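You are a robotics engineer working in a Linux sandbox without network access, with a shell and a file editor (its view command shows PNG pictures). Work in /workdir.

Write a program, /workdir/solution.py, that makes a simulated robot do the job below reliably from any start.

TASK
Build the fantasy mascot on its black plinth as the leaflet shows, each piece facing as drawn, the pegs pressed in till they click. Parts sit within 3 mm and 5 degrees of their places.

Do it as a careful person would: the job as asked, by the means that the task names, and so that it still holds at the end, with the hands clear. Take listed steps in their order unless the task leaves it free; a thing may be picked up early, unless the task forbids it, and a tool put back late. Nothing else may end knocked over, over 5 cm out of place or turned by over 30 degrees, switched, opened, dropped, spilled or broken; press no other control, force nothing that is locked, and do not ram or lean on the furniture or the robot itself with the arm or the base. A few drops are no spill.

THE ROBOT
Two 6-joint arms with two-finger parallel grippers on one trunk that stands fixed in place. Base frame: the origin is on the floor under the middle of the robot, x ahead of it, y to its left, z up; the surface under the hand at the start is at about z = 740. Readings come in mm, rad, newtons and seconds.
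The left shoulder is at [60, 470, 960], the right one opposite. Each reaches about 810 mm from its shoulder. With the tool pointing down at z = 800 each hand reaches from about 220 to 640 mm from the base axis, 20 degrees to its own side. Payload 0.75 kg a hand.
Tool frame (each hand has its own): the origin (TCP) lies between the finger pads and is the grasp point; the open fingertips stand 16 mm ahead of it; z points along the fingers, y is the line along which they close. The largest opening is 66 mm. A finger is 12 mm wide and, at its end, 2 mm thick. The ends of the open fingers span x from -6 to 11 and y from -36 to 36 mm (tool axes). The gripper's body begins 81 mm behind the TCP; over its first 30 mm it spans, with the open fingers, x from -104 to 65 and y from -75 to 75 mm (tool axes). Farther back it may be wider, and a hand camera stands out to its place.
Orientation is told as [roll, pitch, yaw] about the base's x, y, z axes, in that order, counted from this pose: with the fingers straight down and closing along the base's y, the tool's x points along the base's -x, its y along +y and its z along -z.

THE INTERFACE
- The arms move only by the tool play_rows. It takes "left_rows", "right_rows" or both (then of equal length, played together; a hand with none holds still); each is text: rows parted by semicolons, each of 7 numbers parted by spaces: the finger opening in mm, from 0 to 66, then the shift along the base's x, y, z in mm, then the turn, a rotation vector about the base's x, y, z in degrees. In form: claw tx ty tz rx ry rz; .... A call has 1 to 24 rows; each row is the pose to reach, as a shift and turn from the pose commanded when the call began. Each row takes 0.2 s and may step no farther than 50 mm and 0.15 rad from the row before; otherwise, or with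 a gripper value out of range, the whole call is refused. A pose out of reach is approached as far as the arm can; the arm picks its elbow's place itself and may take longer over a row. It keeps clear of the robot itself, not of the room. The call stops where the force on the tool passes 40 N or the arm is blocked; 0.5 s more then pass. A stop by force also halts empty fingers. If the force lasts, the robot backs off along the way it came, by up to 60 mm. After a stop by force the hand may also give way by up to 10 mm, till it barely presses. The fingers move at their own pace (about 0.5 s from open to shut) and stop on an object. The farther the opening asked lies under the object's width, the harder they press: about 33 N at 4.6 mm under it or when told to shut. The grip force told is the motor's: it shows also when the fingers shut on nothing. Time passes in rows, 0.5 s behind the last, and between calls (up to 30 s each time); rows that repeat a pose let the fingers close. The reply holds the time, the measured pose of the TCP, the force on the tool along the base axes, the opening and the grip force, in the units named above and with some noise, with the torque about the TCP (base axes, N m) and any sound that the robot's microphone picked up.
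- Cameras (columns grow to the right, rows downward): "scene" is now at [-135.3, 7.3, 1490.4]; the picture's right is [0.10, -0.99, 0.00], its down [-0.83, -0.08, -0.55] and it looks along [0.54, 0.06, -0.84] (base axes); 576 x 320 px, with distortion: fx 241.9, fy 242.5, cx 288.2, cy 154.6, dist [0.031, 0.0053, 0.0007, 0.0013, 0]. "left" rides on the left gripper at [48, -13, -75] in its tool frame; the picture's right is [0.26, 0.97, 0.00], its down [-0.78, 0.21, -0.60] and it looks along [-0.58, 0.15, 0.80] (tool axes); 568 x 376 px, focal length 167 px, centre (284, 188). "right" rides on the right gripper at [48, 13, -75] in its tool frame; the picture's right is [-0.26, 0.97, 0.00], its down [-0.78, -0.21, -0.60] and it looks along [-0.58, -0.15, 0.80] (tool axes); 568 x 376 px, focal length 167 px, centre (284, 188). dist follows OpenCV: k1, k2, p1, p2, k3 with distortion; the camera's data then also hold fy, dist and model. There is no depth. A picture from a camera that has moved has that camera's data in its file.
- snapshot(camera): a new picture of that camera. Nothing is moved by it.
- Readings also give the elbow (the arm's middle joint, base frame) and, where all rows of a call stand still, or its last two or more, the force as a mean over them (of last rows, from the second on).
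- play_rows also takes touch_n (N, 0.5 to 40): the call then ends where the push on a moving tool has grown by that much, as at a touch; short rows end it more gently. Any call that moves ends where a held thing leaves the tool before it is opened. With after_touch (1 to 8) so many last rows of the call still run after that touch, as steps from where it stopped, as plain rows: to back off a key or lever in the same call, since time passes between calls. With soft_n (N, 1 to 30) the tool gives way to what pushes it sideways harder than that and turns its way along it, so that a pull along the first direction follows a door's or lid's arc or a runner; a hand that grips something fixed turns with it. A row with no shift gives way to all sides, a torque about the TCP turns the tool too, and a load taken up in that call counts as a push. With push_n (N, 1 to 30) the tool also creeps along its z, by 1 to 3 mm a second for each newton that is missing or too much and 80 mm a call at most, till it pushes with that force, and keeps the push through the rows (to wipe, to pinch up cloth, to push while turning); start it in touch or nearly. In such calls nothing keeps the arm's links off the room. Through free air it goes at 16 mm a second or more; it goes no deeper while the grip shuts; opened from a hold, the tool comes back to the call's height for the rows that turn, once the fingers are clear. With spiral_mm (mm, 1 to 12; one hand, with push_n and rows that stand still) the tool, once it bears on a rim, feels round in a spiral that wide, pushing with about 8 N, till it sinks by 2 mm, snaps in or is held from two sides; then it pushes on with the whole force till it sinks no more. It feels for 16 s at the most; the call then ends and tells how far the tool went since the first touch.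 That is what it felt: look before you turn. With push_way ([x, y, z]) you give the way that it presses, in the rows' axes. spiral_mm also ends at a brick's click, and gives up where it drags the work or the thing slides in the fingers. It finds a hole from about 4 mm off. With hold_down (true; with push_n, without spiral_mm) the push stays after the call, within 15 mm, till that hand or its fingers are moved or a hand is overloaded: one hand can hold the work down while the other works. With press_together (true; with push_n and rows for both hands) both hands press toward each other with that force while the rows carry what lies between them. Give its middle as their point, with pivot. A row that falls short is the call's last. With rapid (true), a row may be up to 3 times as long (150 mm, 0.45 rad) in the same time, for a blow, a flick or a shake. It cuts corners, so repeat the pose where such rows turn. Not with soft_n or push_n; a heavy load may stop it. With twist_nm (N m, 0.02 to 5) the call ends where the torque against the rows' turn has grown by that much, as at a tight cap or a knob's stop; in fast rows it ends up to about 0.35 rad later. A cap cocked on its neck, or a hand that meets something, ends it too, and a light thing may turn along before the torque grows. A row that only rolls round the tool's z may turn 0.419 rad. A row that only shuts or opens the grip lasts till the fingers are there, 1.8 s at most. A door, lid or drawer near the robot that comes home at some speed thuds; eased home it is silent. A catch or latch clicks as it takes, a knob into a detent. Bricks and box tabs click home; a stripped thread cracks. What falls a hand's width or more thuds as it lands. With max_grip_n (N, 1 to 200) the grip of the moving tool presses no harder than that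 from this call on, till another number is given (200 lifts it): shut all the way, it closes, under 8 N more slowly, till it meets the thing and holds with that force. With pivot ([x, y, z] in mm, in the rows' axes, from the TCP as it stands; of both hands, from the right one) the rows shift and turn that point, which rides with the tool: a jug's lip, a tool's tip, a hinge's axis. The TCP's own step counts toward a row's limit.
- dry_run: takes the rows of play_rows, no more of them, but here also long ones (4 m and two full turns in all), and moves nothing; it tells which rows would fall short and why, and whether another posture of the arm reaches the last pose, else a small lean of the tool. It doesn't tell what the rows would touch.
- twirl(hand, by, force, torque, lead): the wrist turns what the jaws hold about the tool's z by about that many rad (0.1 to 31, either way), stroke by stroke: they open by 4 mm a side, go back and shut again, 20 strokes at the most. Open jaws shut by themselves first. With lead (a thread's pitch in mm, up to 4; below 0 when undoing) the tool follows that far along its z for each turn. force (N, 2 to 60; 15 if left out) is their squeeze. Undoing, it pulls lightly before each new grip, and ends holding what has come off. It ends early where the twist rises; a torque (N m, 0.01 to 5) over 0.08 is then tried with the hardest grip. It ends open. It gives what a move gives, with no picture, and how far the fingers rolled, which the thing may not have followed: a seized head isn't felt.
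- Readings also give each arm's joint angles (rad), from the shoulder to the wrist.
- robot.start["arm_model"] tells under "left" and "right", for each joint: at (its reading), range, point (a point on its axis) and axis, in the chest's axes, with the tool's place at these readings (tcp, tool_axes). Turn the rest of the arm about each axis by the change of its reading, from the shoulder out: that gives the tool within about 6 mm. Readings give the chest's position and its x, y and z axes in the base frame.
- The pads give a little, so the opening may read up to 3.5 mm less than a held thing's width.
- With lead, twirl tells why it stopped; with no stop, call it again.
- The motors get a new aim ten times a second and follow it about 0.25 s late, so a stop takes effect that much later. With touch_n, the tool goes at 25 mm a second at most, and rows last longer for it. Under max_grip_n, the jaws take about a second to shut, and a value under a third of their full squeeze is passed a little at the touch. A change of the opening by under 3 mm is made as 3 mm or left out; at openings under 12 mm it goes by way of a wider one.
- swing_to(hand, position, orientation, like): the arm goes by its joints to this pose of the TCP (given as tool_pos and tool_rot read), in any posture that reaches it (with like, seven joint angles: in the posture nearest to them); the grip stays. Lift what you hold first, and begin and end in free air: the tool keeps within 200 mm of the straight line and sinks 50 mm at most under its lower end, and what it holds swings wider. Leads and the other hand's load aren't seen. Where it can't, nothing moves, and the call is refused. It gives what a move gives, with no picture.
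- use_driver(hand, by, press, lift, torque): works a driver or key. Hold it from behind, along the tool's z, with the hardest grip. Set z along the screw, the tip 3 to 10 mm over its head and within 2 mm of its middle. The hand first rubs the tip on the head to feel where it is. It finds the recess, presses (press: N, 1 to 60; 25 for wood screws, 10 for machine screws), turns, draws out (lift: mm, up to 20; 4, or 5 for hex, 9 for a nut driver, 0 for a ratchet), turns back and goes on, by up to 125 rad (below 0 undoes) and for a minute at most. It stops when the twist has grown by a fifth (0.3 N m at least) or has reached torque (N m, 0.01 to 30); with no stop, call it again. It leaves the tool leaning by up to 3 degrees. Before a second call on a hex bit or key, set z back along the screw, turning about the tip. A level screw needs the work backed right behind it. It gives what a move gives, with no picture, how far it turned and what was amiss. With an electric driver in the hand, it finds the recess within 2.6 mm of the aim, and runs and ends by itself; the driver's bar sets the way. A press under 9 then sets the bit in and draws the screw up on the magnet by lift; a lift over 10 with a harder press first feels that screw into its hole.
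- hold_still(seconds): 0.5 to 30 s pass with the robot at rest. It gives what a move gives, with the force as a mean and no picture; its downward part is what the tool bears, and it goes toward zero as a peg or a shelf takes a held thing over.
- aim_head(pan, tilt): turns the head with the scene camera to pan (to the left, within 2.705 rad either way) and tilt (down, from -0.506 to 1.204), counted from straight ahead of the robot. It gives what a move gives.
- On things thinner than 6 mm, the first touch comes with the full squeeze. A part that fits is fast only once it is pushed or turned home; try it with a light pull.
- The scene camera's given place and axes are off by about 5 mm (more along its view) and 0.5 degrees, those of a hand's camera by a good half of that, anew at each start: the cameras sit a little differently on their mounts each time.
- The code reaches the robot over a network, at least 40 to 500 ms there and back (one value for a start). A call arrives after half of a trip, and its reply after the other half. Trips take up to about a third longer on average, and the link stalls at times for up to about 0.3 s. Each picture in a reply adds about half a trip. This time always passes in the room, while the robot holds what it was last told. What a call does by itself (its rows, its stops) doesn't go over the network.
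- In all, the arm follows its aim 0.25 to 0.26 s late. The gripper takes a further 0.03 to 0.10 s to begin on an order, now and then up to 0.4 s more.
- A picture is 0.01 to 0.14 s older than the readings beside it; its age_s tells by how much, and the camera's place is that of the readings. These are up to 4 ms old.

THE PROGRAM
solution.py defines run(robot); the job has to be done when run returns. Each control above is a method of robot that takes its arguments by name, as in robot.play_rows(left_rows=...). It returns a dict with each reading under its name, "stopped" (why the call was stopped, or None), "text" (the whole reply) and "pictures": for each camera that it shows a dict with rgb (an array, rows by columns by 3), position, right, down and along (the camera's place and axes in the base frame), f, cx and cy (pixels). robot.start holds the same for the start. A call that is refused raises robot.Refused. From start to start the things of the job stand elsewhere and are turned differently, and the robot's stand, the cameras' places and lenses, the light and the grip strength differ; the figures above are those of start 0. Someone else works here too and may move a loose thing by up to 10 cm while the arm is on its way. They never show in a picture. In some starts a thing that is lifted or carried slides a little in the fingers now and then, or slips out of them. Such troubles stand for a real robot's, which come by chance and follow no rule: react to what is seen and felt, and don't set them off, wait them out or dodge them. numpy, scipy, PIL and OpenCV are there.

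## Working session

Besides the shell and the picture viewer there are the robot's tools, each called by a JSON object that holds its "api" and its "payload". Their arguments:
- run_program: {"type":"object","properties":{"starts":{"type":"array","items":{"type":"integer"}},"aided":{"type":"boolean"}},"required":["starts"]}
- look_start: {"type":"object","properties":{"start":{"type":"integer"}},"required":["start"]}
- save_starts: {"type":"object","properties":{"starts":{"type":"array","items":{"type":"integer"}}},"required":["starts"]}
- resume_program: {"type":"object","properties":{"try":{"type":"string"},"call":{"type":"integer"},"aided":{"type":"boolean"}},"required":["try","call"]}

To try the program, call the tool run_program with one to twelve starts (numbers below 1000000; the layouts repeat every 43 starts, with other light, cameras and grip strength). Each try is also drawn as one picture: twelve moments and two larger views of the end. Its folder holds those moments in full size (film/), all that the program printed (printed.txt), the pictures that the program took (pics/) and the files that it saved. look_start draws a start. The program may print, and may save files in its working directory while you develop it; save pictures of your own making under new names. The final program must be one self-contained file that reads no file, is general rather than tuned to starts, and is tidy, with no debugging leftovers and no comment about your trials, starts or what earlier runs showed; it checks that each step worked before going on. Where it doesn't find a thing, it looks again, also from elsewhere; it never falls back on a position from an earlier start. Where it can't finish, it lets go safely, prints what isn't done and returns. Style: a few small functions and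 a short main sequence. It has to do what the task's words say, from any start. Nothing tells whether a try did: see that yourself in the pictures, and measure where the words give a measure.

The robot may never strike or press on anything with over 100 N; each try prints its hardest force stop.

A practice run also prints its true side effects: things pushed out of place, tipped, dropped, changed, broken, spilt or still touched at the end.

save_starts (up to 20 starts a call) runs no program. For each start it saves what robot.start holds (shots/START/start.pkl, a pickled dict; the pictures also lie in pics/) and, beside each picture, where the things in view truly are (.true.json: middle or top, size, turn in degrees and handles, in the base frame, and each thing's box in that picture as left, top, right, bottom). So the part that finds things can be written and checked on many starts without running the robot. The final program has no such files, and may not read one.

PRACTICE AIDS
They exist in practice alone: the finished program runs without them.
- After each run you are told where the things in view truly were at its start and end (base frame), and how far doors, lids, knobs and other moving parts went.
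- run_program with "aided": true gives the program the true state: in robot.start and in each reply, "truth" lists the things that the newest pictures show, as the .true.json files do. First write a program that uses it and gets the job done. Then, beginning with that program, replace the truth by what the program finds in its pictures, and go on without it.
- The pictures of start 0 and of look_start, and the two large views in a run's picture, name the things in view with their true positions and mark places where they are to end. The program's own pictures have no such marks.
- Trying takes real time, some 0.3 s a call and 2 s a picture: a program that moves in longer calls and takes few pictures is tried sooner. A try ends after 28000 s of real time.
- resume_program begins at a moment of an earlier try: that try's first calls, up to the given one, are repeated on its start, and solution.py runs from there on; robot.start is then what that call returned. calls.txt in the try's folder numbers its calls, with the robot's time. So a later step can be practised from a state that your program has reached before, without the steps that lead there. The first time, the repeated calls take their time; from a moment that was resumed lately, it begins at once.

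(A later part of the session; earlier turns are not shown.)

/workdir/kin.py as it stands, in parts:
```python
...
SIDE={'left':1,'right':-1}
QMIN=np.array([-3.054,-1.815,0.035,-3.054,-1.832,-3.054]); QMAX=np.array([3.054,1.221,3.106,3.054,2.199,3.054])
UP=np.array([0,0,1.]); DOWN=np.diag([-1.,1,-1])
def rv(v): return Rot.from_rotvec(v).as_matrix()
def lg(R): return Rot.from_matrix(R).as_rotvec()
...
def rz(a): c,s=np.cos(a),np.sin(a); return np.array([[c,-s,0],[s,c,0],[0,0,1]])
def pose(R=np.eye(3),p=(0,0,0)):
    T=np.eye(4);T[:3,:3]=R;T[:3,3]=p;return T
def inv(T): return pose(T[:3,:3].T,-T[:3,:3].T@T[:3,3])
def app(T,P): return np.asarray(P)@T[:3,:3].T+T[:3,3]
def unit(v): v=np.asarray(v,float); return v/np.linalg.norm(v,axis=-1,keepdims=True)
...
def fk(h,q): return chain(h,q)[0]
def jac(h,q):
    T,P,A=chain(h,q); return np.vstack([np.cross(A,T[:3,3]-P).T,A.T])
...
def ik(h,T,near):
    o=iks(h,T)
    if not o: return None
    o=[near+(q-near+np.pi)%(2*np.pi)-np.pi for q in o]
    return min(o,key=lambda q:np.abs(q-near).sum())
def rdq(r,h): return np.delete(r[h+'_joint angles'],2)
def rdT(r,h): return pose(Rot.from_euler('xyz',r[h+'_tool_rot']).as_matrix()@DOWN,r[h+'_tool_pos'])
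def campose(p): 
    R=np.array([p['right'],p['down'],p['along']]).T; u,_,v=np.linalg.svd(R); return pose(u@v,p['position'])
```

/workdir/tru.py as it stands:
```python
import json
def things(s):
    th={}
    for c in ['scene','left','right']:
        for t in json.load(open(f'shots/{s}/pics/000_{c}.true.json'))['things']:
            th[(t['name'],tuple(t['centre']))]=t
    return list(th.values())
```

```bash
cd /workdir; python3 -c "import matplotlib; print(matplotlib.__version__)"; pip list 2>/dev/null | head -30; which gcc g++ cc; ls -la --time-style=full-iso runs/006_start*/log.pkl runs/006_start*/solution.py; python3 - <<'E'
from kin import *
import pickle
np.set_printoptions(precision=1,suppress=True,linewidth=170)
log=pickle.load(open('runs/006_start0/log.pkl','rb'))
h='left'
rows=[]
for c,r in log:
    q=rdq(r,h); qc=ik(h,c[h],q); J=jac(h,q); J[:3]/=1000
    tau=J.T@np.r_[r[h+'_ft_force'],r[h+'_moment']]
    rows.append((qc,q,tau))
q0=rows[1][0]
for i in list(range(1,2))+list(range(148,220)):
    qc,q,tau=rows[i]; j=(i-148)//12
    if i<148: print(i,(qc-q)*1000,tau); continue
    if (i-148)%12==0: print('joint',j,'all err',(qc-q)*1000,'tau',np.round(tau,2))
    print('   (%.0f %.0f %.2f)'%((qc-rows[147][0])[j]*1000,(q-rows[147][0])[j]*1000,tau[j]),end='' if (i-148)%12!=11 else '\n')
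E
```

```text
-rw-r--r-- 1 agent agent 647769 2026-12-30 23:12:47.140584458 +0000 runs/006_start0/log.pkl
-rw-r--r-- 1 agent agent   1663 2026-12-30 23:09:41.232363117 +0000 runs/006_start0/solution.py
-rw-r--r-- 1 agent agent 647816 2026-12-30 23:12:38.132211647 +0000 runs/006_start1/log.pkl
-rw-r--r-- 1 agent agent   1663 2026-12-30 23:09:41.160114125 +0000 runs/006_start1/solution.py
1 [ -3.9  17.3   6.5 -25.4 -17.5  23.8] [ 0.1 -0.3 -2.2 -0.2 -0.9  0. ]
joint 0 all err [  6.2  14.2 -16.2 -18.6   5.2  16.9] tau [-0.2 -0.8 -0.4  0.   0.1  0.1]
   (9 3 -0.24)   (18 14 -0.78)   (27 21 -0.63)   (36 33 -0.26)   (45 42 -0.20)   (54 49 -0.24)   (45 42 0.27)   (36 35 0.12)   (27 26 -0.44)   (18 14 0.50)   (9 5 0.12)   (0 -2 0.13)
joint 1 all err [  2.2  16.2 -11.2  -8.6   9.2   9.9] tau [ 0.  -1.1 -0.6  0.1  0.   0.1]
   (9 -7 -1.15)   (18 -0 -1.08)   (27 10 -0.47)   (36 17 -1.11)   (45 26 -1.21)   (54 38 -0.44)   (45 38 0.51)   (36 38 0.88)   (27 33 1.45)   (18 26 1.67)   (9 21 2.12)   (0 10 1.64)
joint 2 all err [ 2.2 -7.8 -6.2 -9.6  3.2  9.9] tau [ 0.4  0.5 -2.7 -0.1 -1.6  0.1]
   (9 15 -2.72)   (18 25 -2.67)   (27 30 -2.55)   (36 46 -2.77)   (45 51 -2.64)   (54 62 -2.81)   (45 60 1.31)   (36 51 1.33)   (27 44 1.73)   (18 37 0.95)   (9 27 1.57)   (-0 16 1.33)
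joint 3 all err [  0.2   0.2 -16.2  -9.6   3.2   6.9] tau [ 0.1  1.7  1.1  0.1  0.1 -0.1]
   (30 40 0.06)   (60 70 0.03)   (90 96 -0.10)   (120 118 -0.03)   (150 155 -0.07)   (180 178 -0.06)   (150 162 0.13)   (120 143 0.20)   (90 105 0.04)   (60 75 0.15)   (30 56 0.26)   (0 15 0.19)
joint 4 all err [ 4.2  2.2 -9.2 -6.6  4.2  8.9] tau [-0.3  0.5 -0.1  0.  -0.3  0.1]
   (30 26 -0.31)   (60 61 0.14)   (90 82 -1.16)   (120 119 -0.26)   (150 143 -1.25)   (180 169 -1.28)   (150 152 -0.29)   (120 120 -0.60)   (90 93 -0.81)   (60 68 0.22)   (30 37 0.32)   (0 -3 -0.61)
joint 5 all err [  4.2   6.2  -9.2 -11.6   2.2  12.9] tau [-0.3  0.1 -1.2 -0.2 -0.6  0. ]
   (30 17 0.02)   (60 51 0.08)   (90 72 -0.05)   (120 108 0.09)   (150 140 0.06)   (180 173 0.05)   (150 148 -0.04)   (120 122 -0.01)   (90 80 -0.05)   (60 49 -0.04)   (30 12 -0.04)   (-0 -9 0.09)Traceback (most recent call last):
  File "<string>", line 1, in <module>
    import matplotlib; print(matplotlib.__version__)
    ^^^^^^^^^^^^^^^^^
ModuleNotFoundError: No module named 'matplotlib'
which: no gcc in (/usr/local/sbin:/usr/local/bin:/usr/sbin:/usr/bin:/sbin:/bin)
which: no g++ in (/usr/local/sbin:/usr/local/bin:/usr/sbin:/usr/bin:/sbin:/bin)
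which: no cc in (/usr/local/sbin:/usr/local/bin:/usr/sbin:/usr/bin:/sbin:/bin)
```

```bash
cd /workdir; cat > bot.py <<'E'
from kin import *
import pickle
CAM={h:pose(np.array([[.2562*s,-.7754,-.5772],[.9666,.2058*s,.1528*s],[0,-.5972,.8021]]),[48.5,-13*s,-74.7]) for h,s in SIDE.items()}
for h in CAM:
    u,_,v=np.linalg.svd(CAM[h][:3,:3]); CAM[h][:3,:3]=u@v
def ok(q,m=.08): return q is not None and (q>QMIN+m).all() and (q<QMAX-m).all()
BOX=np.array([[x,y,z] for x in(-104,65) for y in(-75,75) for z in(-81,-111)]+[[x,y,16] for x in(-6,11) for y in(-36,36)])
class Bot:
    def __init__(s,robot):
        s.r=robot; s.last=robot.start; s.cmd={h:rdT(s.last,h) for h in SIDE}; s.open={h:min(66,s.last[h+'_opening']) for h in SIDE}; s.pics=[]; s.truth=[]
    def q(s,h): return rdq(s.last,h)
    def T(s,h): return rdT(s.last,h)
    def rows(s,h,Ts,**kw):
        c=s.cmd[h]
        txt=';'.join('%.1f '%s.open[h]+' '.join('%.3f'%x for x in np.r_[T[:3,3]-c[:3,3],np.degrees(lg(T[:3,:3]@c[:3,:3].T))]) for T in Ts)
        r=s.last=s.r.play_rows(**{h+'_rows':txt},**kw); s.cmd[h]=Ts[-1].copy()
        if r['stopped']: print('STOP',r['stopped']); s.cmd[h]=s.T(h)
        return r
    def path(s,h,Ts,hold=1,**kw):
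        Ts=list(Ts)+[Ts[-1]]*hold
        for i in range(0,len(Ts),24):
            r=s.rows(h,Ts[i:i+24],**kw)
            if r['stopped']: break
        return r
    def line(s,h,T,step=40,hold=1,**kw):
        c=s.cmd[h]; d=T[:3,3]-c[:3,3]; w=lg(T[:3,:3]@c[:3,:3].T); n=int(max(np.linalg.norm(d)/step,np.linalg.norm(w)/.14))+1
        return s.path(h,[pose(rv(w*i/n)@c[:3,:3],c[:3,3]+d*i/n) for i in range(1,n+1)],hold,**kw)
    def joint(s,h,q1,floor=0,hold=1):
        q0=ik(h,s.cmd[h],s.q(h)); n=1
        while True:
            Ts=[fk(h,q0+(q1-q0)*i/n) for i in range(n+1)]
            for T in Ts[1:-1]: T[2,3]+=max(0,floor-app(T,BOX)[:,2].min())
            if all(np.linalg.norm(a[:3,3]-b[:3,3])<45 and np.linalg.norm(lg(a[:3,:3]@b[:3,:3].T))<.145 for a,b in zip(Ts,Ts[1:])): break
            n+=1
        return s.path(h,Ts[1:],hold)
    def snap(s,cam,tag=''):
        r=s.r.snapshot(camera=cam); p=dict(r['pictures'][cam]); p['cam']=cam; p['tag']=tag; p['truth']=r.get('truth')
        p['read']={k:v for k,v in s.last.items() if k not in('pictures','truth','text')}; p['cmd']={h:s.cmd[h].copy() for h in SIDE}
        s.pics.append(p); return p
    def save(s): pickle.dump(s.pics,open('pics.pkl','wb'))
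E
cat > collect.py <<'E'
import sys; sys.path.insert(0,'/workdir')
from bot import *
def run(robot,names=None,nviews=14):
    b=Bot(robot); known={}
    def note(tr):
        for t in tr: known[(t['name'],tuple(t['centre']))]=t
    note(robot.start['truth'])
    park={h:ik(h,pose(DOWN,[330,SIDE[h]*480,1020]),b.q(h)) for h in SIDE}
    for h in SIDE: b.joint(h,park[h])
    b.last=robot.aim_head(pan=0,tilt=0.9); note(b.snap('scene')['truth'])
    for h in SIDE:
        for x,y in [(330,450),(330,250),(330,50),(540,50),(560,250),(560,450)]:
            b.joint(h,ik(h,pose(DOWN,[x,SIDE[h]*y,900]),b.q(h))); note(b.snap(h,'scan')['truth'])
        b.joint(h,park[h])
    for t in known.values(): print(t)
    pickle.dump(list(known.values()),open('truth.pkl','wb'))
    rng=np.random.default_rng(1)
    for h in SIDE:
        seen=0
        for t in sorted(known.values(),key=lambda t:t['centre'][1]):
            c=np.array(t['centre'])
            if (c[1]>0)!=(h=='left'): continue
            if names and t['name'] not in names: continue
            if t['name']=='back spine':
                seen+=1
                if seen not in(1,3): continue
            big=max(t['size'])>150
            cand=[]
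            for k in range(1500):
                yaw=rng.uniform(-np.pi,np.pi); az=rng.uniform(0,2*np.pi); tl=rng.uniform(0,1.0)
                R=rv(tl*np.array([np.cos(az),np.sin(az),0]))@rz(yaw)@DOWN
                off=np.array([rng.uniform(15,50),0,rng.uniform(25,50)+(35 if big else 0)])
                T=pose(R,c-R@off); B=app(T,BOX)
                top=max(775,*[u['foot_top_z'][1]+8 if u['tilt']<10 else 0 for u in known.values() if np.linalg.norm(np.array(u['centre'][:2])-T[:2,3])<max(u['size'])/2+70],0)
                if B[8:,2].min()<top or B[:8,2].min()<835 or B[:,0].max()>715+0.2*(B[:,2].min()-740) or (B[:8,0].min()<230 and B[:8,2].min()<880): continue
                q=ik(h,T,park[h])
                if not ok(q,.15) or q[4]<.35 or abs(q[3])>1.5 or q[2]<.45: continue
                cand.append((q,unit((T@CAM[h])[:3,3]-c)))
            if not cand: print('none',t['name']); continue
            sel=[max(cand,key=lambda a:a[1][2])]
            while len(sel)<min(nviews*(2 if big else 1),len(cand)): sel.append(min(cand,key=lambda a:max(a[1]@s[1] for s in sel)))
            first=True
            while sel:
                i=int(np.argmin([np.abs((s[0]-b.q(h))*[3,3,3,1,1,1]).max() for s in sel])); q=sel.pop(i)[0]
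                if first: b.line(h,pose(b.cmd[h][:3,:3],b.cmd[h][:3,3]+[0,0,50]))
                b.joint(h,q,floor=830 if first else 790,hold=2); first=False
                b.snap(h,t['name']+'@%d,%d'%tuple(c[:2]))
        b.line(h,pose(b.cmd[h][:3,:3],b.cmd[h][:3,3]+[0,0,80])); b.joint(h,park[h],floor=840)
    b.save()
E
cp collect.py solution.py
```

```text
(no output)
```

{"api": "run_program", "payload": {"starts": [0], "aided": true}}

```text
start 0: the program crashed; ended at 14 s after 10 calls; force stops 0; side effects: none; picture: runs/007_start0/film.png
truly, at the start (base frame, mm): mascot plinth middle [465.0, -20.0, 751.0], turned -90.0 degrees; mascot body middle [329.0, 87.0, 773.0], turned 78.0 degrees; front leg middle [600.0, 235.0, 749.0], turned -2.0 degrees; front leg middle [289.0, 241.0, 749.0], turned 121.0 degrees; big hind leg middle [445.0, 363.0, 750.0], turned 91.0 degrees; big hind leg middle [581.0, -99.0, 750.0], turned -99.0 degrees; back spine middle [379.0, -188.0, 771.0], turned -95.0 degrees; back spine middle [376.0, -230.0, 771.0], turned 85.0 degrees; back spine middle [373.0, -275.0, 771.0], turned -5.0 degrees; back spine middle [368.0, -320.0, 771.0], turned -95.0 degrees; back spine middle [364.0, -361.0, 771.0], turned 85.0 degrees; ruffed neck middle [520.0, 482.0, 757.0], turned 104.0 degrees; curved tail middle [594.0, 50.0, 748.0], turned 87.0 degrees; left wing middle [468.0, -438.0, 754.0], turned -52.0 degrees; right wing middle [666.0, -242.0, 747.0], turned 178.0 degrees; mascot head middle [319.0, 326.0, 761.0], turned 117.0 degrees
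truly, at the end (base frame, mm): mascot plinth middle [465.0, -20.0, 751.0], turned -90.0 degrees; mascot body middle [329.0, 87.0, 773.0], turned 78.0 degrees; front leg middle [600.0, 235.0, 749.0], turned -2.0 degrees; front leg middle [289.0, 241.0, 749.0], turned 121.0 degrees; big hind leg middle [445.0, 363.0, 750.0], turned 91.0 degrees; big hind leg middle [581.0, -99.0, 750.0], turned -99.0 degrees; back spine middle [379.0, -188.0, 771.0], turned -95.0 degrees; back spine middle [376.0, -230.0, 771.0], turned 85.0 degrees; back spine middle [373.0, -275.0, 771.0], turned -5.0 degrees; back spine middle [368.0, -320.0, 771.0], turned -95.0 degrees; back spine middle [364.0, -361.0, 771.0], turned 85.0 degrees; ruffed neck middle [520.0, 482.0, 757.0], turned 104.0 degrees; curved tail middle [594.0, 50.0, 748.0], turned 87.0 degrees; left wing middle [468.0, -438.0, 754.0], turned -52.0 degrees; right wing middle [666.0, -242.0, 747.0], turned 178.0 degrees; mascot head middle [319.0, 326.0, 761.0], turned 117.0 degrees
Traceback (most recent call last):
  File "solution.py", line 13, in run
    b.joint(h,ik(h,pose(DOWN,[x,SIDE[h]*y,900]),b.q(h))); note(b.snap(h,'scan')['truth'])
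    ~~~~~~~^^^^^^^^^^^^^^^^^^^^^^^^^^^^^^^^^^^^^^^^^^^^^
  File "/workdir/bot.py", line 31, in joint
    Ts=[fk(h,q0+(q1-q0)*i/n) for i in range(n+1)]
                 ~~^~~
TypeError: unsupported operand type(s) for -: 'NoneType' and 'float'
```

```bash
cd /workdir; python3 - <<'E'
s=open('collect.py').read()
s=s.replace("b.joint(h,ik(h,pose(DOWN,[x,SIDE[h]*y,900]),b.q(h)))","b.joint(h,ik(h,pose(rv(-.45*unit(np.cross(UP,[x-60,SIDE[h]*(y-470),0])))@DOWN,[x,SIDE[h]*y,880]),b.q(h)))")
open('collect.py','w').write(s)
E
cp collect.py solution.py
cat > fake.py <<'E'
# dry offline run of a program against a trivial kinematic stand-in
import sys,pickle,runpy,os
sys.path.insert(0,'/workdir')
from kin import *
from tru import things
class F:
    def __init__(s,n):
        s.start=pickle.load(open(f'/workdir/shots/{n}/start.pkl','rb')); s.start['truth']=things(n); s.T={h:rdT(s.start,h) for h in SIDE}; s.r=dict(s.start); s.n=0; s.rows=0
    def play_rows(s,**k):
        s.n+=1
        for h in SIDE:
            if h+'_rows' in k:
                T0=s.T[h]
                for row in k[h+'_rows'].split(';'):
                    v=np.array(row.split(),float); T=pose(rv(np.radians(v[4:]))@T0[:3,:3],T0[:3,3]+v[1:4]); q=ik(h,T,rdq(s.r,h)); s.rows+=1
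                    assert q is not None
                    s.r=dict(s.r); s.r[h+'_joint angles']=np.insert(q,2,0); s.r[h+'_tool_pos']=T[:3,3]; s.r[h+'_tool_rot']=Rot.from_matrix(T[:3,:3]@DOWN).as_euler('xyz'); s.T[h]=T
        return s.r
    def __getattr__(s,n): return lambda **k:s.r
f=F(int(sys.argv[1])); os.chdir('/tmp'); runpy.run_path('/workdir/solution.py')['run'](f); print(f.n,f.rows)
E
python3 fake.py 0 | tail -3
```

```text
Still running in the background as job /tmp/bash_jobs.1000/5522a5d64674 (pid 1622).
```

```bash
kill -- -$(cat /tmp/bash_jobs.1000/5522a5d64674/pid); cd /workdir; python3 - <<'E'
s=open('bot.py').read()
s=s.replace("for T in Ts[1:-1]: T[2,3]+=max(0,floor-app(T,BOX)[:,2].min())","for i,T in enumerate(Ts): T[2,3]+=min(max(0,floor-app(T,BOX)[:,2].min()),25*min(i,n-i))")
s=s.replace("            n+=1\n","            n+=1; assert n<300\n")
s=s.replace("q0=ik(h,s.cmd[h],s.q(h)); n=1","q0=ik(h,s.cmd[h],s.q(h)); n=1\n        if q0 is None: q0=s.q(h)")
open('bot.py','w').write(s)
E
time timeout 100 python3 fake.py 0 | tail -3
```

```text
none front leg
none right wing
196 1617
real	0m3.403s
user	0m3.362s
sys	0m0.109s
```

```bash
cd /workdir; python3 - <<'E'
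s=open('collect.py').read()
s=s.replace("q[2]<.45","q[2]<.3").replace("range(1500)","range(4000)").replace("B[:,0].max()>715+0.2*(B[:,2].min()-740)","(B[:,0]>690+0.2*(B[:,2]-740)+200*(np.abs(B[:,1]-50)>300)).any()")
open('collect.py','w').write(s)
E
cp collect.py solution.py; time timeout 100 python3 fake.py 0 | tail -3;  timeout 100 python3 fake.py 4 | tail -3
```

```text
none curved tail
none front leg
207 1644
{'name': 'right wing', 'centre': [269.0, -165.0, 747.0], 'size': [75.0, 41.0, 111.0], 'yaw': -24.0, 'tilt': 112, 'foot_top_z': [706.0, 788.0], 'box': [302, 0, 368, 26]}
{'name': 'mascot head', 'centre': [302.0, 348.0, 761.0], 'size': [87.0, 50.0, 43.0], 'yaw': 180.0, 'tilt': 0, 'foot_top_z': [740.0, 783.0]}
222 1737
real	0m6.433s
user	0m6.562s
sys	0m0.045s
```

{"api": "run_program", "payload": {"starts": [0,4], "aided": true}}

```text
start 0: the program ran to its end; ended at 615 s after 452 calls; force stops 0; side effects: none; picture: runs/008_start0/film.png
truly, at the start (base frame, mm): mascot plinth middle [465.0, -20.0, 751.0], turned -90.0 degrees; mascot body middle [329.0, 87.0, 773.0], turned 78.0 degrees; front leg middle [600.0, 235.0, 749.0], turned -2.0 degrees; front leg middle [289.0, 241.0, 749.0], turned 121.0 degrees; big hind leg middle [445.0, 363.0, 750.0], turned 91.0 degrees; big hind leg middle [581.0, -99.0, 750.0], turned -99.0 degrees; back spine middle [379.0, -188.0, 771.0], turned -95.0 degrees; back spine middle [376.0, -230.0, 771.0], turned 85.0 degrees; back spine middle [373.0, -275.0, 771.0], turned -5.0 degrees; back spine middle [368.0, -320.0, 771.0], turned -95.0 degrees; back spine middle [364.0, -361.0, 771.0], turned 85.0 degrees; ruffed neck middle [520.0, 482.0, 757.0], turned 104.0 degrees; curved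 tail middle [594.0, 50.0, 748.0], turned 87.0 degrees; left wing middle [468.0, -438.0, 754.0], turned -52.0 degrees; right wing middle [666.0, -242.0, 747.0], turned 178.0 degrees; mascot head middle [319.0, 326.0, 761.0], turned 117.0 degrees
truly, at the end (base frame, mm): mascot plinth middle [465.0, -20.0, 751.0], turned -90.0 degrees; mascot body middle [328.0, 85.0, 773.0], turned 76.0 degrees; front leg middle [600.0, 235.0, 749.0], turned -2.0 degrees; front leg middle [289.0, 241.0, 749.0], turned 121.0 degrees; big hind leg middle [445.0, 363.0, 750.0], turned 91.0 degrees; big hind leg middle [581.0, -99.0, 750.0], turned -99.0 degrees; back spine middle [381.0, -186.0, 771.0], turned -95.0 degrees; back spine middle [377.0, -228.0, 771.0], turned 85.0 degrees; back spine middle [374.0, -273.0, 771.0], turned -5.0 degrees; back spine middle [369.0, -318.0, 771.0], turned -95.0 degrees; back spine middle [365.0, -359.0, 771.0], turned 85.0 degrees; ruffed neck middle [520.0, 482.0, 757.0], turned 104.0 degrees; curved tail middle [594.0, 50.0, 748.0], turned 87.0 degrees; left wing middle [468.0, -438.0, 754.0], turned -52.0 degrees; right wing middle [666.0, -242.0, 747.0], turned 178.0 degrees; mascot head middle [319.0, 326.0, 761.0], turned 117.0 degrees
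1.0], 'size': [210.0, 110.0, 22.0], 'yaw': -90.0, 'tilt': 0, 'foot_top_z': [740.0, 762.0]}
{'name': 'mascot body', 'centre': [329.0, 87.0, 773.0], 'size': [170.0, 58.0, 66.0], 'yaw': 78.0, 'tilt': 0, 'foot_top_z': [740.0, 806.0]}
{'name': 'front leg', 'centre': [600.0, 235.0, 749.0], 'size': [32.0, 18.0, 82.0], 'yaw': -2.0, 'tilt': 90, 'foot_top_z': [738.0, 760.0]}
{'name': 'front leg', 'centre': [289.0, 241.0, 749.0], 'size': [32.0, 18.0, 82.0], 'yaw': 121.0, 'tilt': 90, 'foot_top_z': [738.0, 760.0]}
{'name': 'big hind leg', 'centre': [445.0, 363.0, 750.0], 'size': [43.0, 20.0, 82.0], 'yaw': 91.0, 'tilt': 89, 'foot_top_z': [737.0, 762.0]}
{'name': 'big hind leg', 'centre': [581.0, -99.0, 750.0], 'size': [43.0, 20.0, 82.0], 'yaw': -99.0, 'tilt': 89, 'foot_top_z': [737.0, 762.0]}
{'name': 'back spine', 'centre': [379.0, -188.0, 771.0], 'size': [18.0, 9.0, 44.0], 'yaw': -95.0, 'tilt': 1, 'foot_top_z': [749.0, 793.0]}
{'name': 'back spine', 'centre': [376.0, -230.0, 771.0], 'size': [18.0, 9.0, 44.0], 'yaw': 85.0, 'tilt': 1, 'foot_top_z': [749.0, 793.0]}
{'name': 'back spine', 'centre': [373.0, -275.0, 771.0], 'size': [18.0, 9.0, 44.0], 'yaw': -5.0, 'tilt': 1, 'foot_top_z': [749.0, 793.0]}
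{'name': 'back spine', 'centre': [368.0, -320.0, 771.0], 'size': [18.0, 9.0, 44.0], 'yaw': -95.0, 'tilt': 1, 'foot_top_z': [749.0, 793.0]}
{'name': 'back spine', 'centre': [364.0, -361.0, 771.0], 'size': [18.0, 9.0, 44.0], 'yaw': 85.0, 'tilt': 1, 'foot_top_z': [749.0, 793.0]}
{'name': 'ruffed neck', 'centre': [520.0, 482.0, 757.0], 'size': [38.0, 42.0, 68.0], 'yaw': 104.0, 'tilt': 59, 'foot_top_z': [723.0, 791.0]}
{'name': 'curved tail', 'centre': [594.0, 50.0, 748.0], 'size': [38.0, 18.0, 92.0], 'yaw': 87.0, 'tilt': 93, 'foot_top_z': [734.0, 763.0]}
{'name': 'left wing', 'centre': [468.0, -438.0, 754.0], 'size': [75.0, 41.0, 111.0], 'yaw': -52.0, 'tilt': 89, 'foot_top_z': [727.0, 781.0]}
{'name': 'right wing', 'centre': [666.0, -242.0, 747.0], 'size': [75.0, 41.0, 111.0], 'yaw': 178.0, 'tilt': 112, 'foot_top_z': [706.0, 788.0]}
{'name': 'mascot head', 'centre': [319.0, 326.0, 761.0], 'size': [87.0, 50.0, 43.0], 'yaw': 117.0, 'tilt': 0, 'foot_top_z': [740.0, 783.0]}
{'name': 'tail flame', 'centre': [324.0, -45.0, 747.0], 'size': [31.0, 16.0, 48.0], 'yaw': -110.0, 'tilt': 94, 'foot_top_z': [736.0, 758.0]}
{'name': 'left horn', 'centre': [592.0, -444.0, 744.0], 'size': [27.0, 20.0, 63.0], 'yaw': 120.0, 'tilt': 100, 'foot_top_z': [724.0, 764.0]}
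none curved tail
none front leg

start 4: the program ran to its end; ended at 495 s after 423 calls; force stops 0; side effects: none; picture: runs/008_start4/film.png
truly, at the start (base frame, mm): mascot plinth middle [415.0, -70.0, 751.0], turned -90.0 degrees; mascot body middle [310.0, 144.0, 773.0], turned -82.0 degrees; front leg middle [321.0, 13.0, 749.0], turned -38.0 degrees; front leg middle [551.0, 231.0, 749.0], turned 172.0 degrees; big hind leg middle [548.0, 123.0, 750.0], turned 0.0 degrees; big hind leg middle [236.0, -83.0, 750.0], turned -101.0 degrees; back spine middle [340.0, -245.0, 771.0], turned -90.0 degrees; back spine middle [340.0, -287.0, 771.0], turned 90.0 degrees; back spine middle [341.0, -332.0, 771.0], turned 0.0 degrees; back spine middle [340.0, -377.0, 771.0], turned -90.0 degrees; back spine middle [340.0, -419.0, 771.0], turned 90.0 degrees; ruffed neck middle [543.0, 60.0, 757.0], turned -176.0 degrees; curved tail middle [433.0, 314.0, 748.0], turned -119.0 degrees; left wing middle [503.0, -513.0, 744.0], turned -6.0 degrees; right wing middle [269.0, -165.0, 747.0], turned -24.0 degrees; mascot head middle [302.0, 348.0, 761.0], turned 180.0 degrees
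truly, at the end (base frame, mm): mascot plinth middle [415.0, -70.0, 751.0], turned -90.0 degrees; mascot body middle [310.0, 144.0, 773.0], turned -82.0 degrees; front leg middle [321.0, 13.0, 749.0], turned -38.0 degrees; front leg middle [551.0, 231.0, 749.0], turned 172.0 degrees; big hind leg middle [548.0, 123.0, 750.0], turned 0.0 degrees; big hind leg middle [236.0, -83.0, 750.0], turned -101.0 degrees; back spine middle [340.0, -245.0, 771.0], turned -90.0 degrees; back spine middle [340.0, -287.0, 771.0], turned 90.0 degrees; back spine middle [341.0, -332.0, 771.0], turned 0.0 degrees; back spine middle [340.0, -377.0, 771.0], turned -90.0 degrees; back spine middle [340.0, -419.0, 771.0], turned 90.0 degrees; ruffed neck middle [543.0, 60.0, 757.0], turned -176.0 degrees; curved tail middle [433.0, 314.0, 748.0], turned -119.0 degrees; left wing middle [503.0, -513.0, 744.0], turned -6.0 degrees; right wing middle [269.0, -165.0, 747.0], turned -24.0 degrees; mascot head middle [302.0, 348.0, 761.0], turned 180.0 degrees
{'name': 'mascot plinth', 'centre': [415.0, -70.0, 751.0], 'size': [210.0, 110.0, 22.0], 'yaw': -90.0, 'tilt': 0, 'foot_top_z': [740.0, 762.0]}
{'name': 'mascot body', 'centre': [310.0, 144.0, 773.0], 'size': [170.0, 58.0, 66.0], 'yaw': -82.0, 'tilt': 0, 'foot_top_z': [740.0, 806.0]}
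{'name': 'front leg', 'centre': [321.0, 13.0, 749.0], 'size': [32.0, 18.0, 82.0], 'yaw': -38.0, 'tilt': 90, 'foot_top_z': [738.0, 760.0]}
{'name': 'front leg', 'centre': [551.0, 231.0, 749.0], 'size': [32.0, 18.0, 82.0], 'yaw': 172.0, 'tilt': 90, 'foot_top_z': [738.0, 760.0]}
{'name': 'big hind leg', 'centre': [548.0, 123.0, 750.0], 'size': [43.0, 20.0, 82.0], 'yaw': 0.0, 'tilt': 89, 'foot_top_z': [737.0, 762.0]}
{'name': 'big hind leg', 'centre': [236.0, -83.0, 750.0], 'size': [43.0, 20.0, 82.0], 'yaw': -101.0, 'tilt': 89, 'foot_top_z': [737.0, 762.0]}
{'name': 'back spine', 'centre': [340.0, -245.0, 771.0], 'size': [18.0, 9.0, 44.0], 'yaw': -90.0, 'tilt': 1, 'foot_top_z': [749.0, 793.0]}
{'name': 'back spine', 'centre': [340.0, -287.0, 771.0], 'size': [18.0, 9.0, 44.0], 'yaw': 90.0, 'tilt': 1, 'foot_top_z': [749.0, 793.0]}
{'name': 'back spine', 'centre': [341.0, -332.0, 771.0], 'size': [18.0, 9.0, 44.0], 'yaw': 0.0, 'tilt': 1, 'foot_top_z': [749.0, 793.0]}
{'name': 'back spine', 'centre': [340.0, -377.0, 771.0], 'size': [18.0, 9.0, 44.0], 'yaw': -90.0, 'tilt': 1, 'foot_top_z': [749.0, 793.0]}
{'name': 'back spine', 'centre': [340.0, -419.0, 771.0], 'size': [18.0, 9.0, 44.0], 'yaw': 90.0, 'tilt': 1, 'foot_top_z': [749.0, 793.0]}
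{'name': 'ruffed neck', 'centre': [543.0, 60.0, 757.0], 'size': [38.0, 42.0, 68.0], 'yaw': -176.0, 'tilt': 59, 'foot_top_z': [723.0, 791.0]}
{'name': 'curved tail', 'centre': [433.0, 314.0, 748.0], 'size': [38.0, 18.0, 92.0], 'yaw': -119.0, 'tilt': 93, 'foot_top_z': [734.0, 763.0]}
{'name': 'left wing', 'centre': [503.0, -513.0, 744.0], 'size': [75.0, 41.0, 111.0], 'yaw': -6.0, 'tilt': 75, 'foot_top_z': [706.0, 781.0]}
{'name': 'right wing', 'centre': [269.0, -165.0, 747.0], 'size': [75.0, 41.0, 111.0], 'yaw': -24.0, 'tilt': 112, 'foot_top_z': [706.0, 788.0]}
{'name': 'mascot head', 'centre': [302.0, 348.0, 761.0], 'size': [87.0, 50.0, 43.0], 'yaw': 180.0, 'tilt': 0, 'foot_top_z': [740.0, 783.0]}
```

```bash
cd /workdir; cat > sheet.py <<'E'
import pickle,sys,cv2
from kin import *
def load(run): return pickle.load(open(f'/workdir/runs/{run}/pics.pkl','rb'))
def proj(p,P,C=None):
    X=app(inv(campose(p) if C is None else C),P); return X[...,:2]/X[...,2:]*p['f']+[p['cx'],p['cy']]
def crop(im,c,r,out):
    s=out/(2*r); M=np.array([[s,0,out/2-s*c[0]],[0,s,out/2-s*c[1]]]); return cv2.warpAffine(im,M,(out,out),flags=cv2.INTER_CUBIC)
def grid(ims,n):
    ims=list(ims); ims+=[ims[0]*0]*(-len(ims)%n); return np.vstack([np.hstack(ims[i:i+n]) for i in range(0,len(ims),n)])
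def show(im,f='a'): cv2.imwrite(f'/workdir/v/{f}.png',np.ascontiguousarray(im[...,::-1]))
E
python3 - <<'E'
from sheet import *
from collections import Counter
P=load('008_start4'); print(Counter(p['tag'] for p in P))
ims=[]
for tag,idx in [('mascot body',[0,5,11,17,22]),('mascot head',[0,4,8,11,13]),('ruffed neck',[0,3,6,9,12]),('front leg@321',[0,4,8,11,13])]:
    L=[p for p in P if p['tag'].startswith(tag)]
    for i in idx:
        p=L[i]; c=np.r_[np.array(p['tag'].split('@')[1].split(','),float),765 if 'body' in tag else 750]
        d=np.linalg.norm(p['position']-c)
        ims.append(crop(p['rgb'],proj(p,c),(110 if 'body' in tag else 60)*167/d,380))
show(grid(ims,5))
E
```

```text
Counter({'mascot body@310,144': 28, 'mascot plinth@415,-70': 28, 'front leg@321,13': 14, 'ruffed neck@543,60': 14, 'big hind leg@548,123': 14, 'front leg@551,231': 14, 'curved tail@433,314': 14, 'mascot head@302,348': 14, 'left wing@503,-513': 14, 'back spine@340,-419': 14, 'back spine@341,-332': 14, 'scan': 12, 'big hind leg@236,-83': 3, '': 1, 'right wing@269,-165': 1})
```

View /workdir/v/a.png

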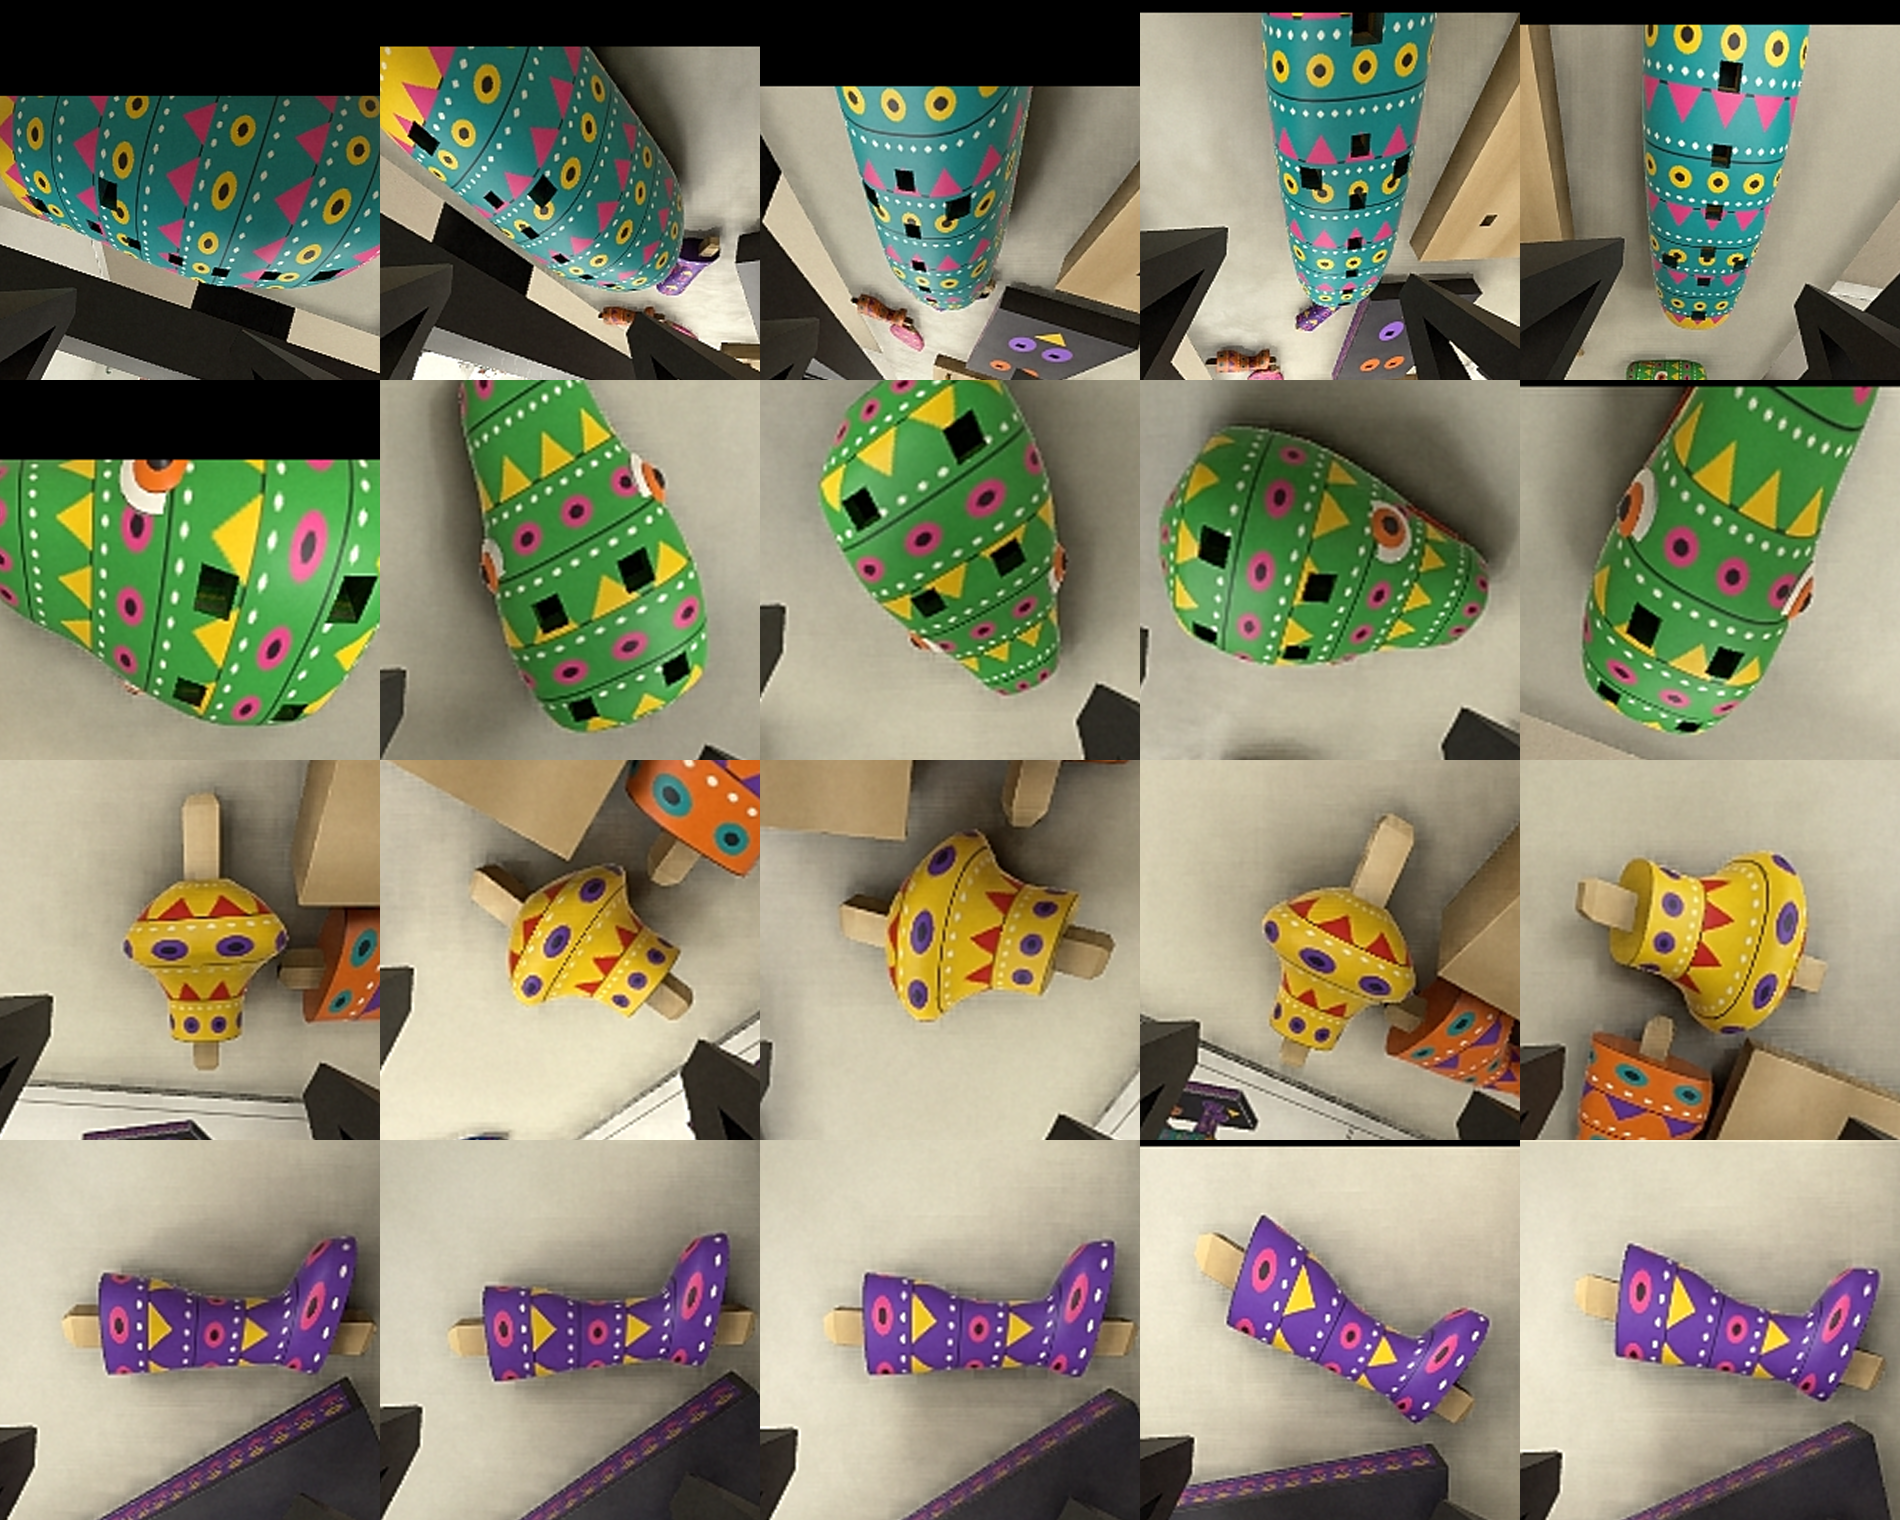

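```bash
cd /workdir; python3 - <<'E'
from sheet import *
from collections import Counter
P=load('008_start4')+load('008_start0'); print(Counter(p['tag'] for p in P[-230:]))
ims=[]
for tag,idx,r in [('big hind leg@548',[0,7,12],65),('curved tail',[0,6,12],70),('left wing@503',[0,5,11],90),('left wing@468',[0,5,11],90),('back spine@341',[0,5,11],45),('tail flame',[0,6,12],45),('left horn',[0,6,12],50),('mascot plinth@415',[0,10,20],130)]:
    L=[p for p in P if p['tag'].startswith(tag)]
    for i in idx:
        p=L[i%len(L)]; c=np.r_[np.array(p['tag'].split('@')[1].split(','),float),775 if 'spine' in tag else 750]
        d=np.linalg.norm(p['position']-c)
        ims.append(crop(p['rgb'],proj(p,c)+[0,8],min(170,r*167/d),310))
show(grid(ims,6))
E
```

```text
Counter({'mascot body@329,87': 28, 'mascot plinth@465,-20': 28, 'mascot plinth@415,-70': 18, 'front leg@600,235': 14, 'mascot head@319,326': 14, 'big hind leg@445,363': 14, 'ruffed neck@520,482': 14, 'left horn@592,-444': 14, 'left wing@468,-438': 14, 'back spine@364,-361': 14, 'back spine@373,-275': 14, 'big hind leg@581,-99': 14, 'tail flame@324,-45': 14, 'scan': 12, 'right wing@666,-242': 3, '': 1})
```

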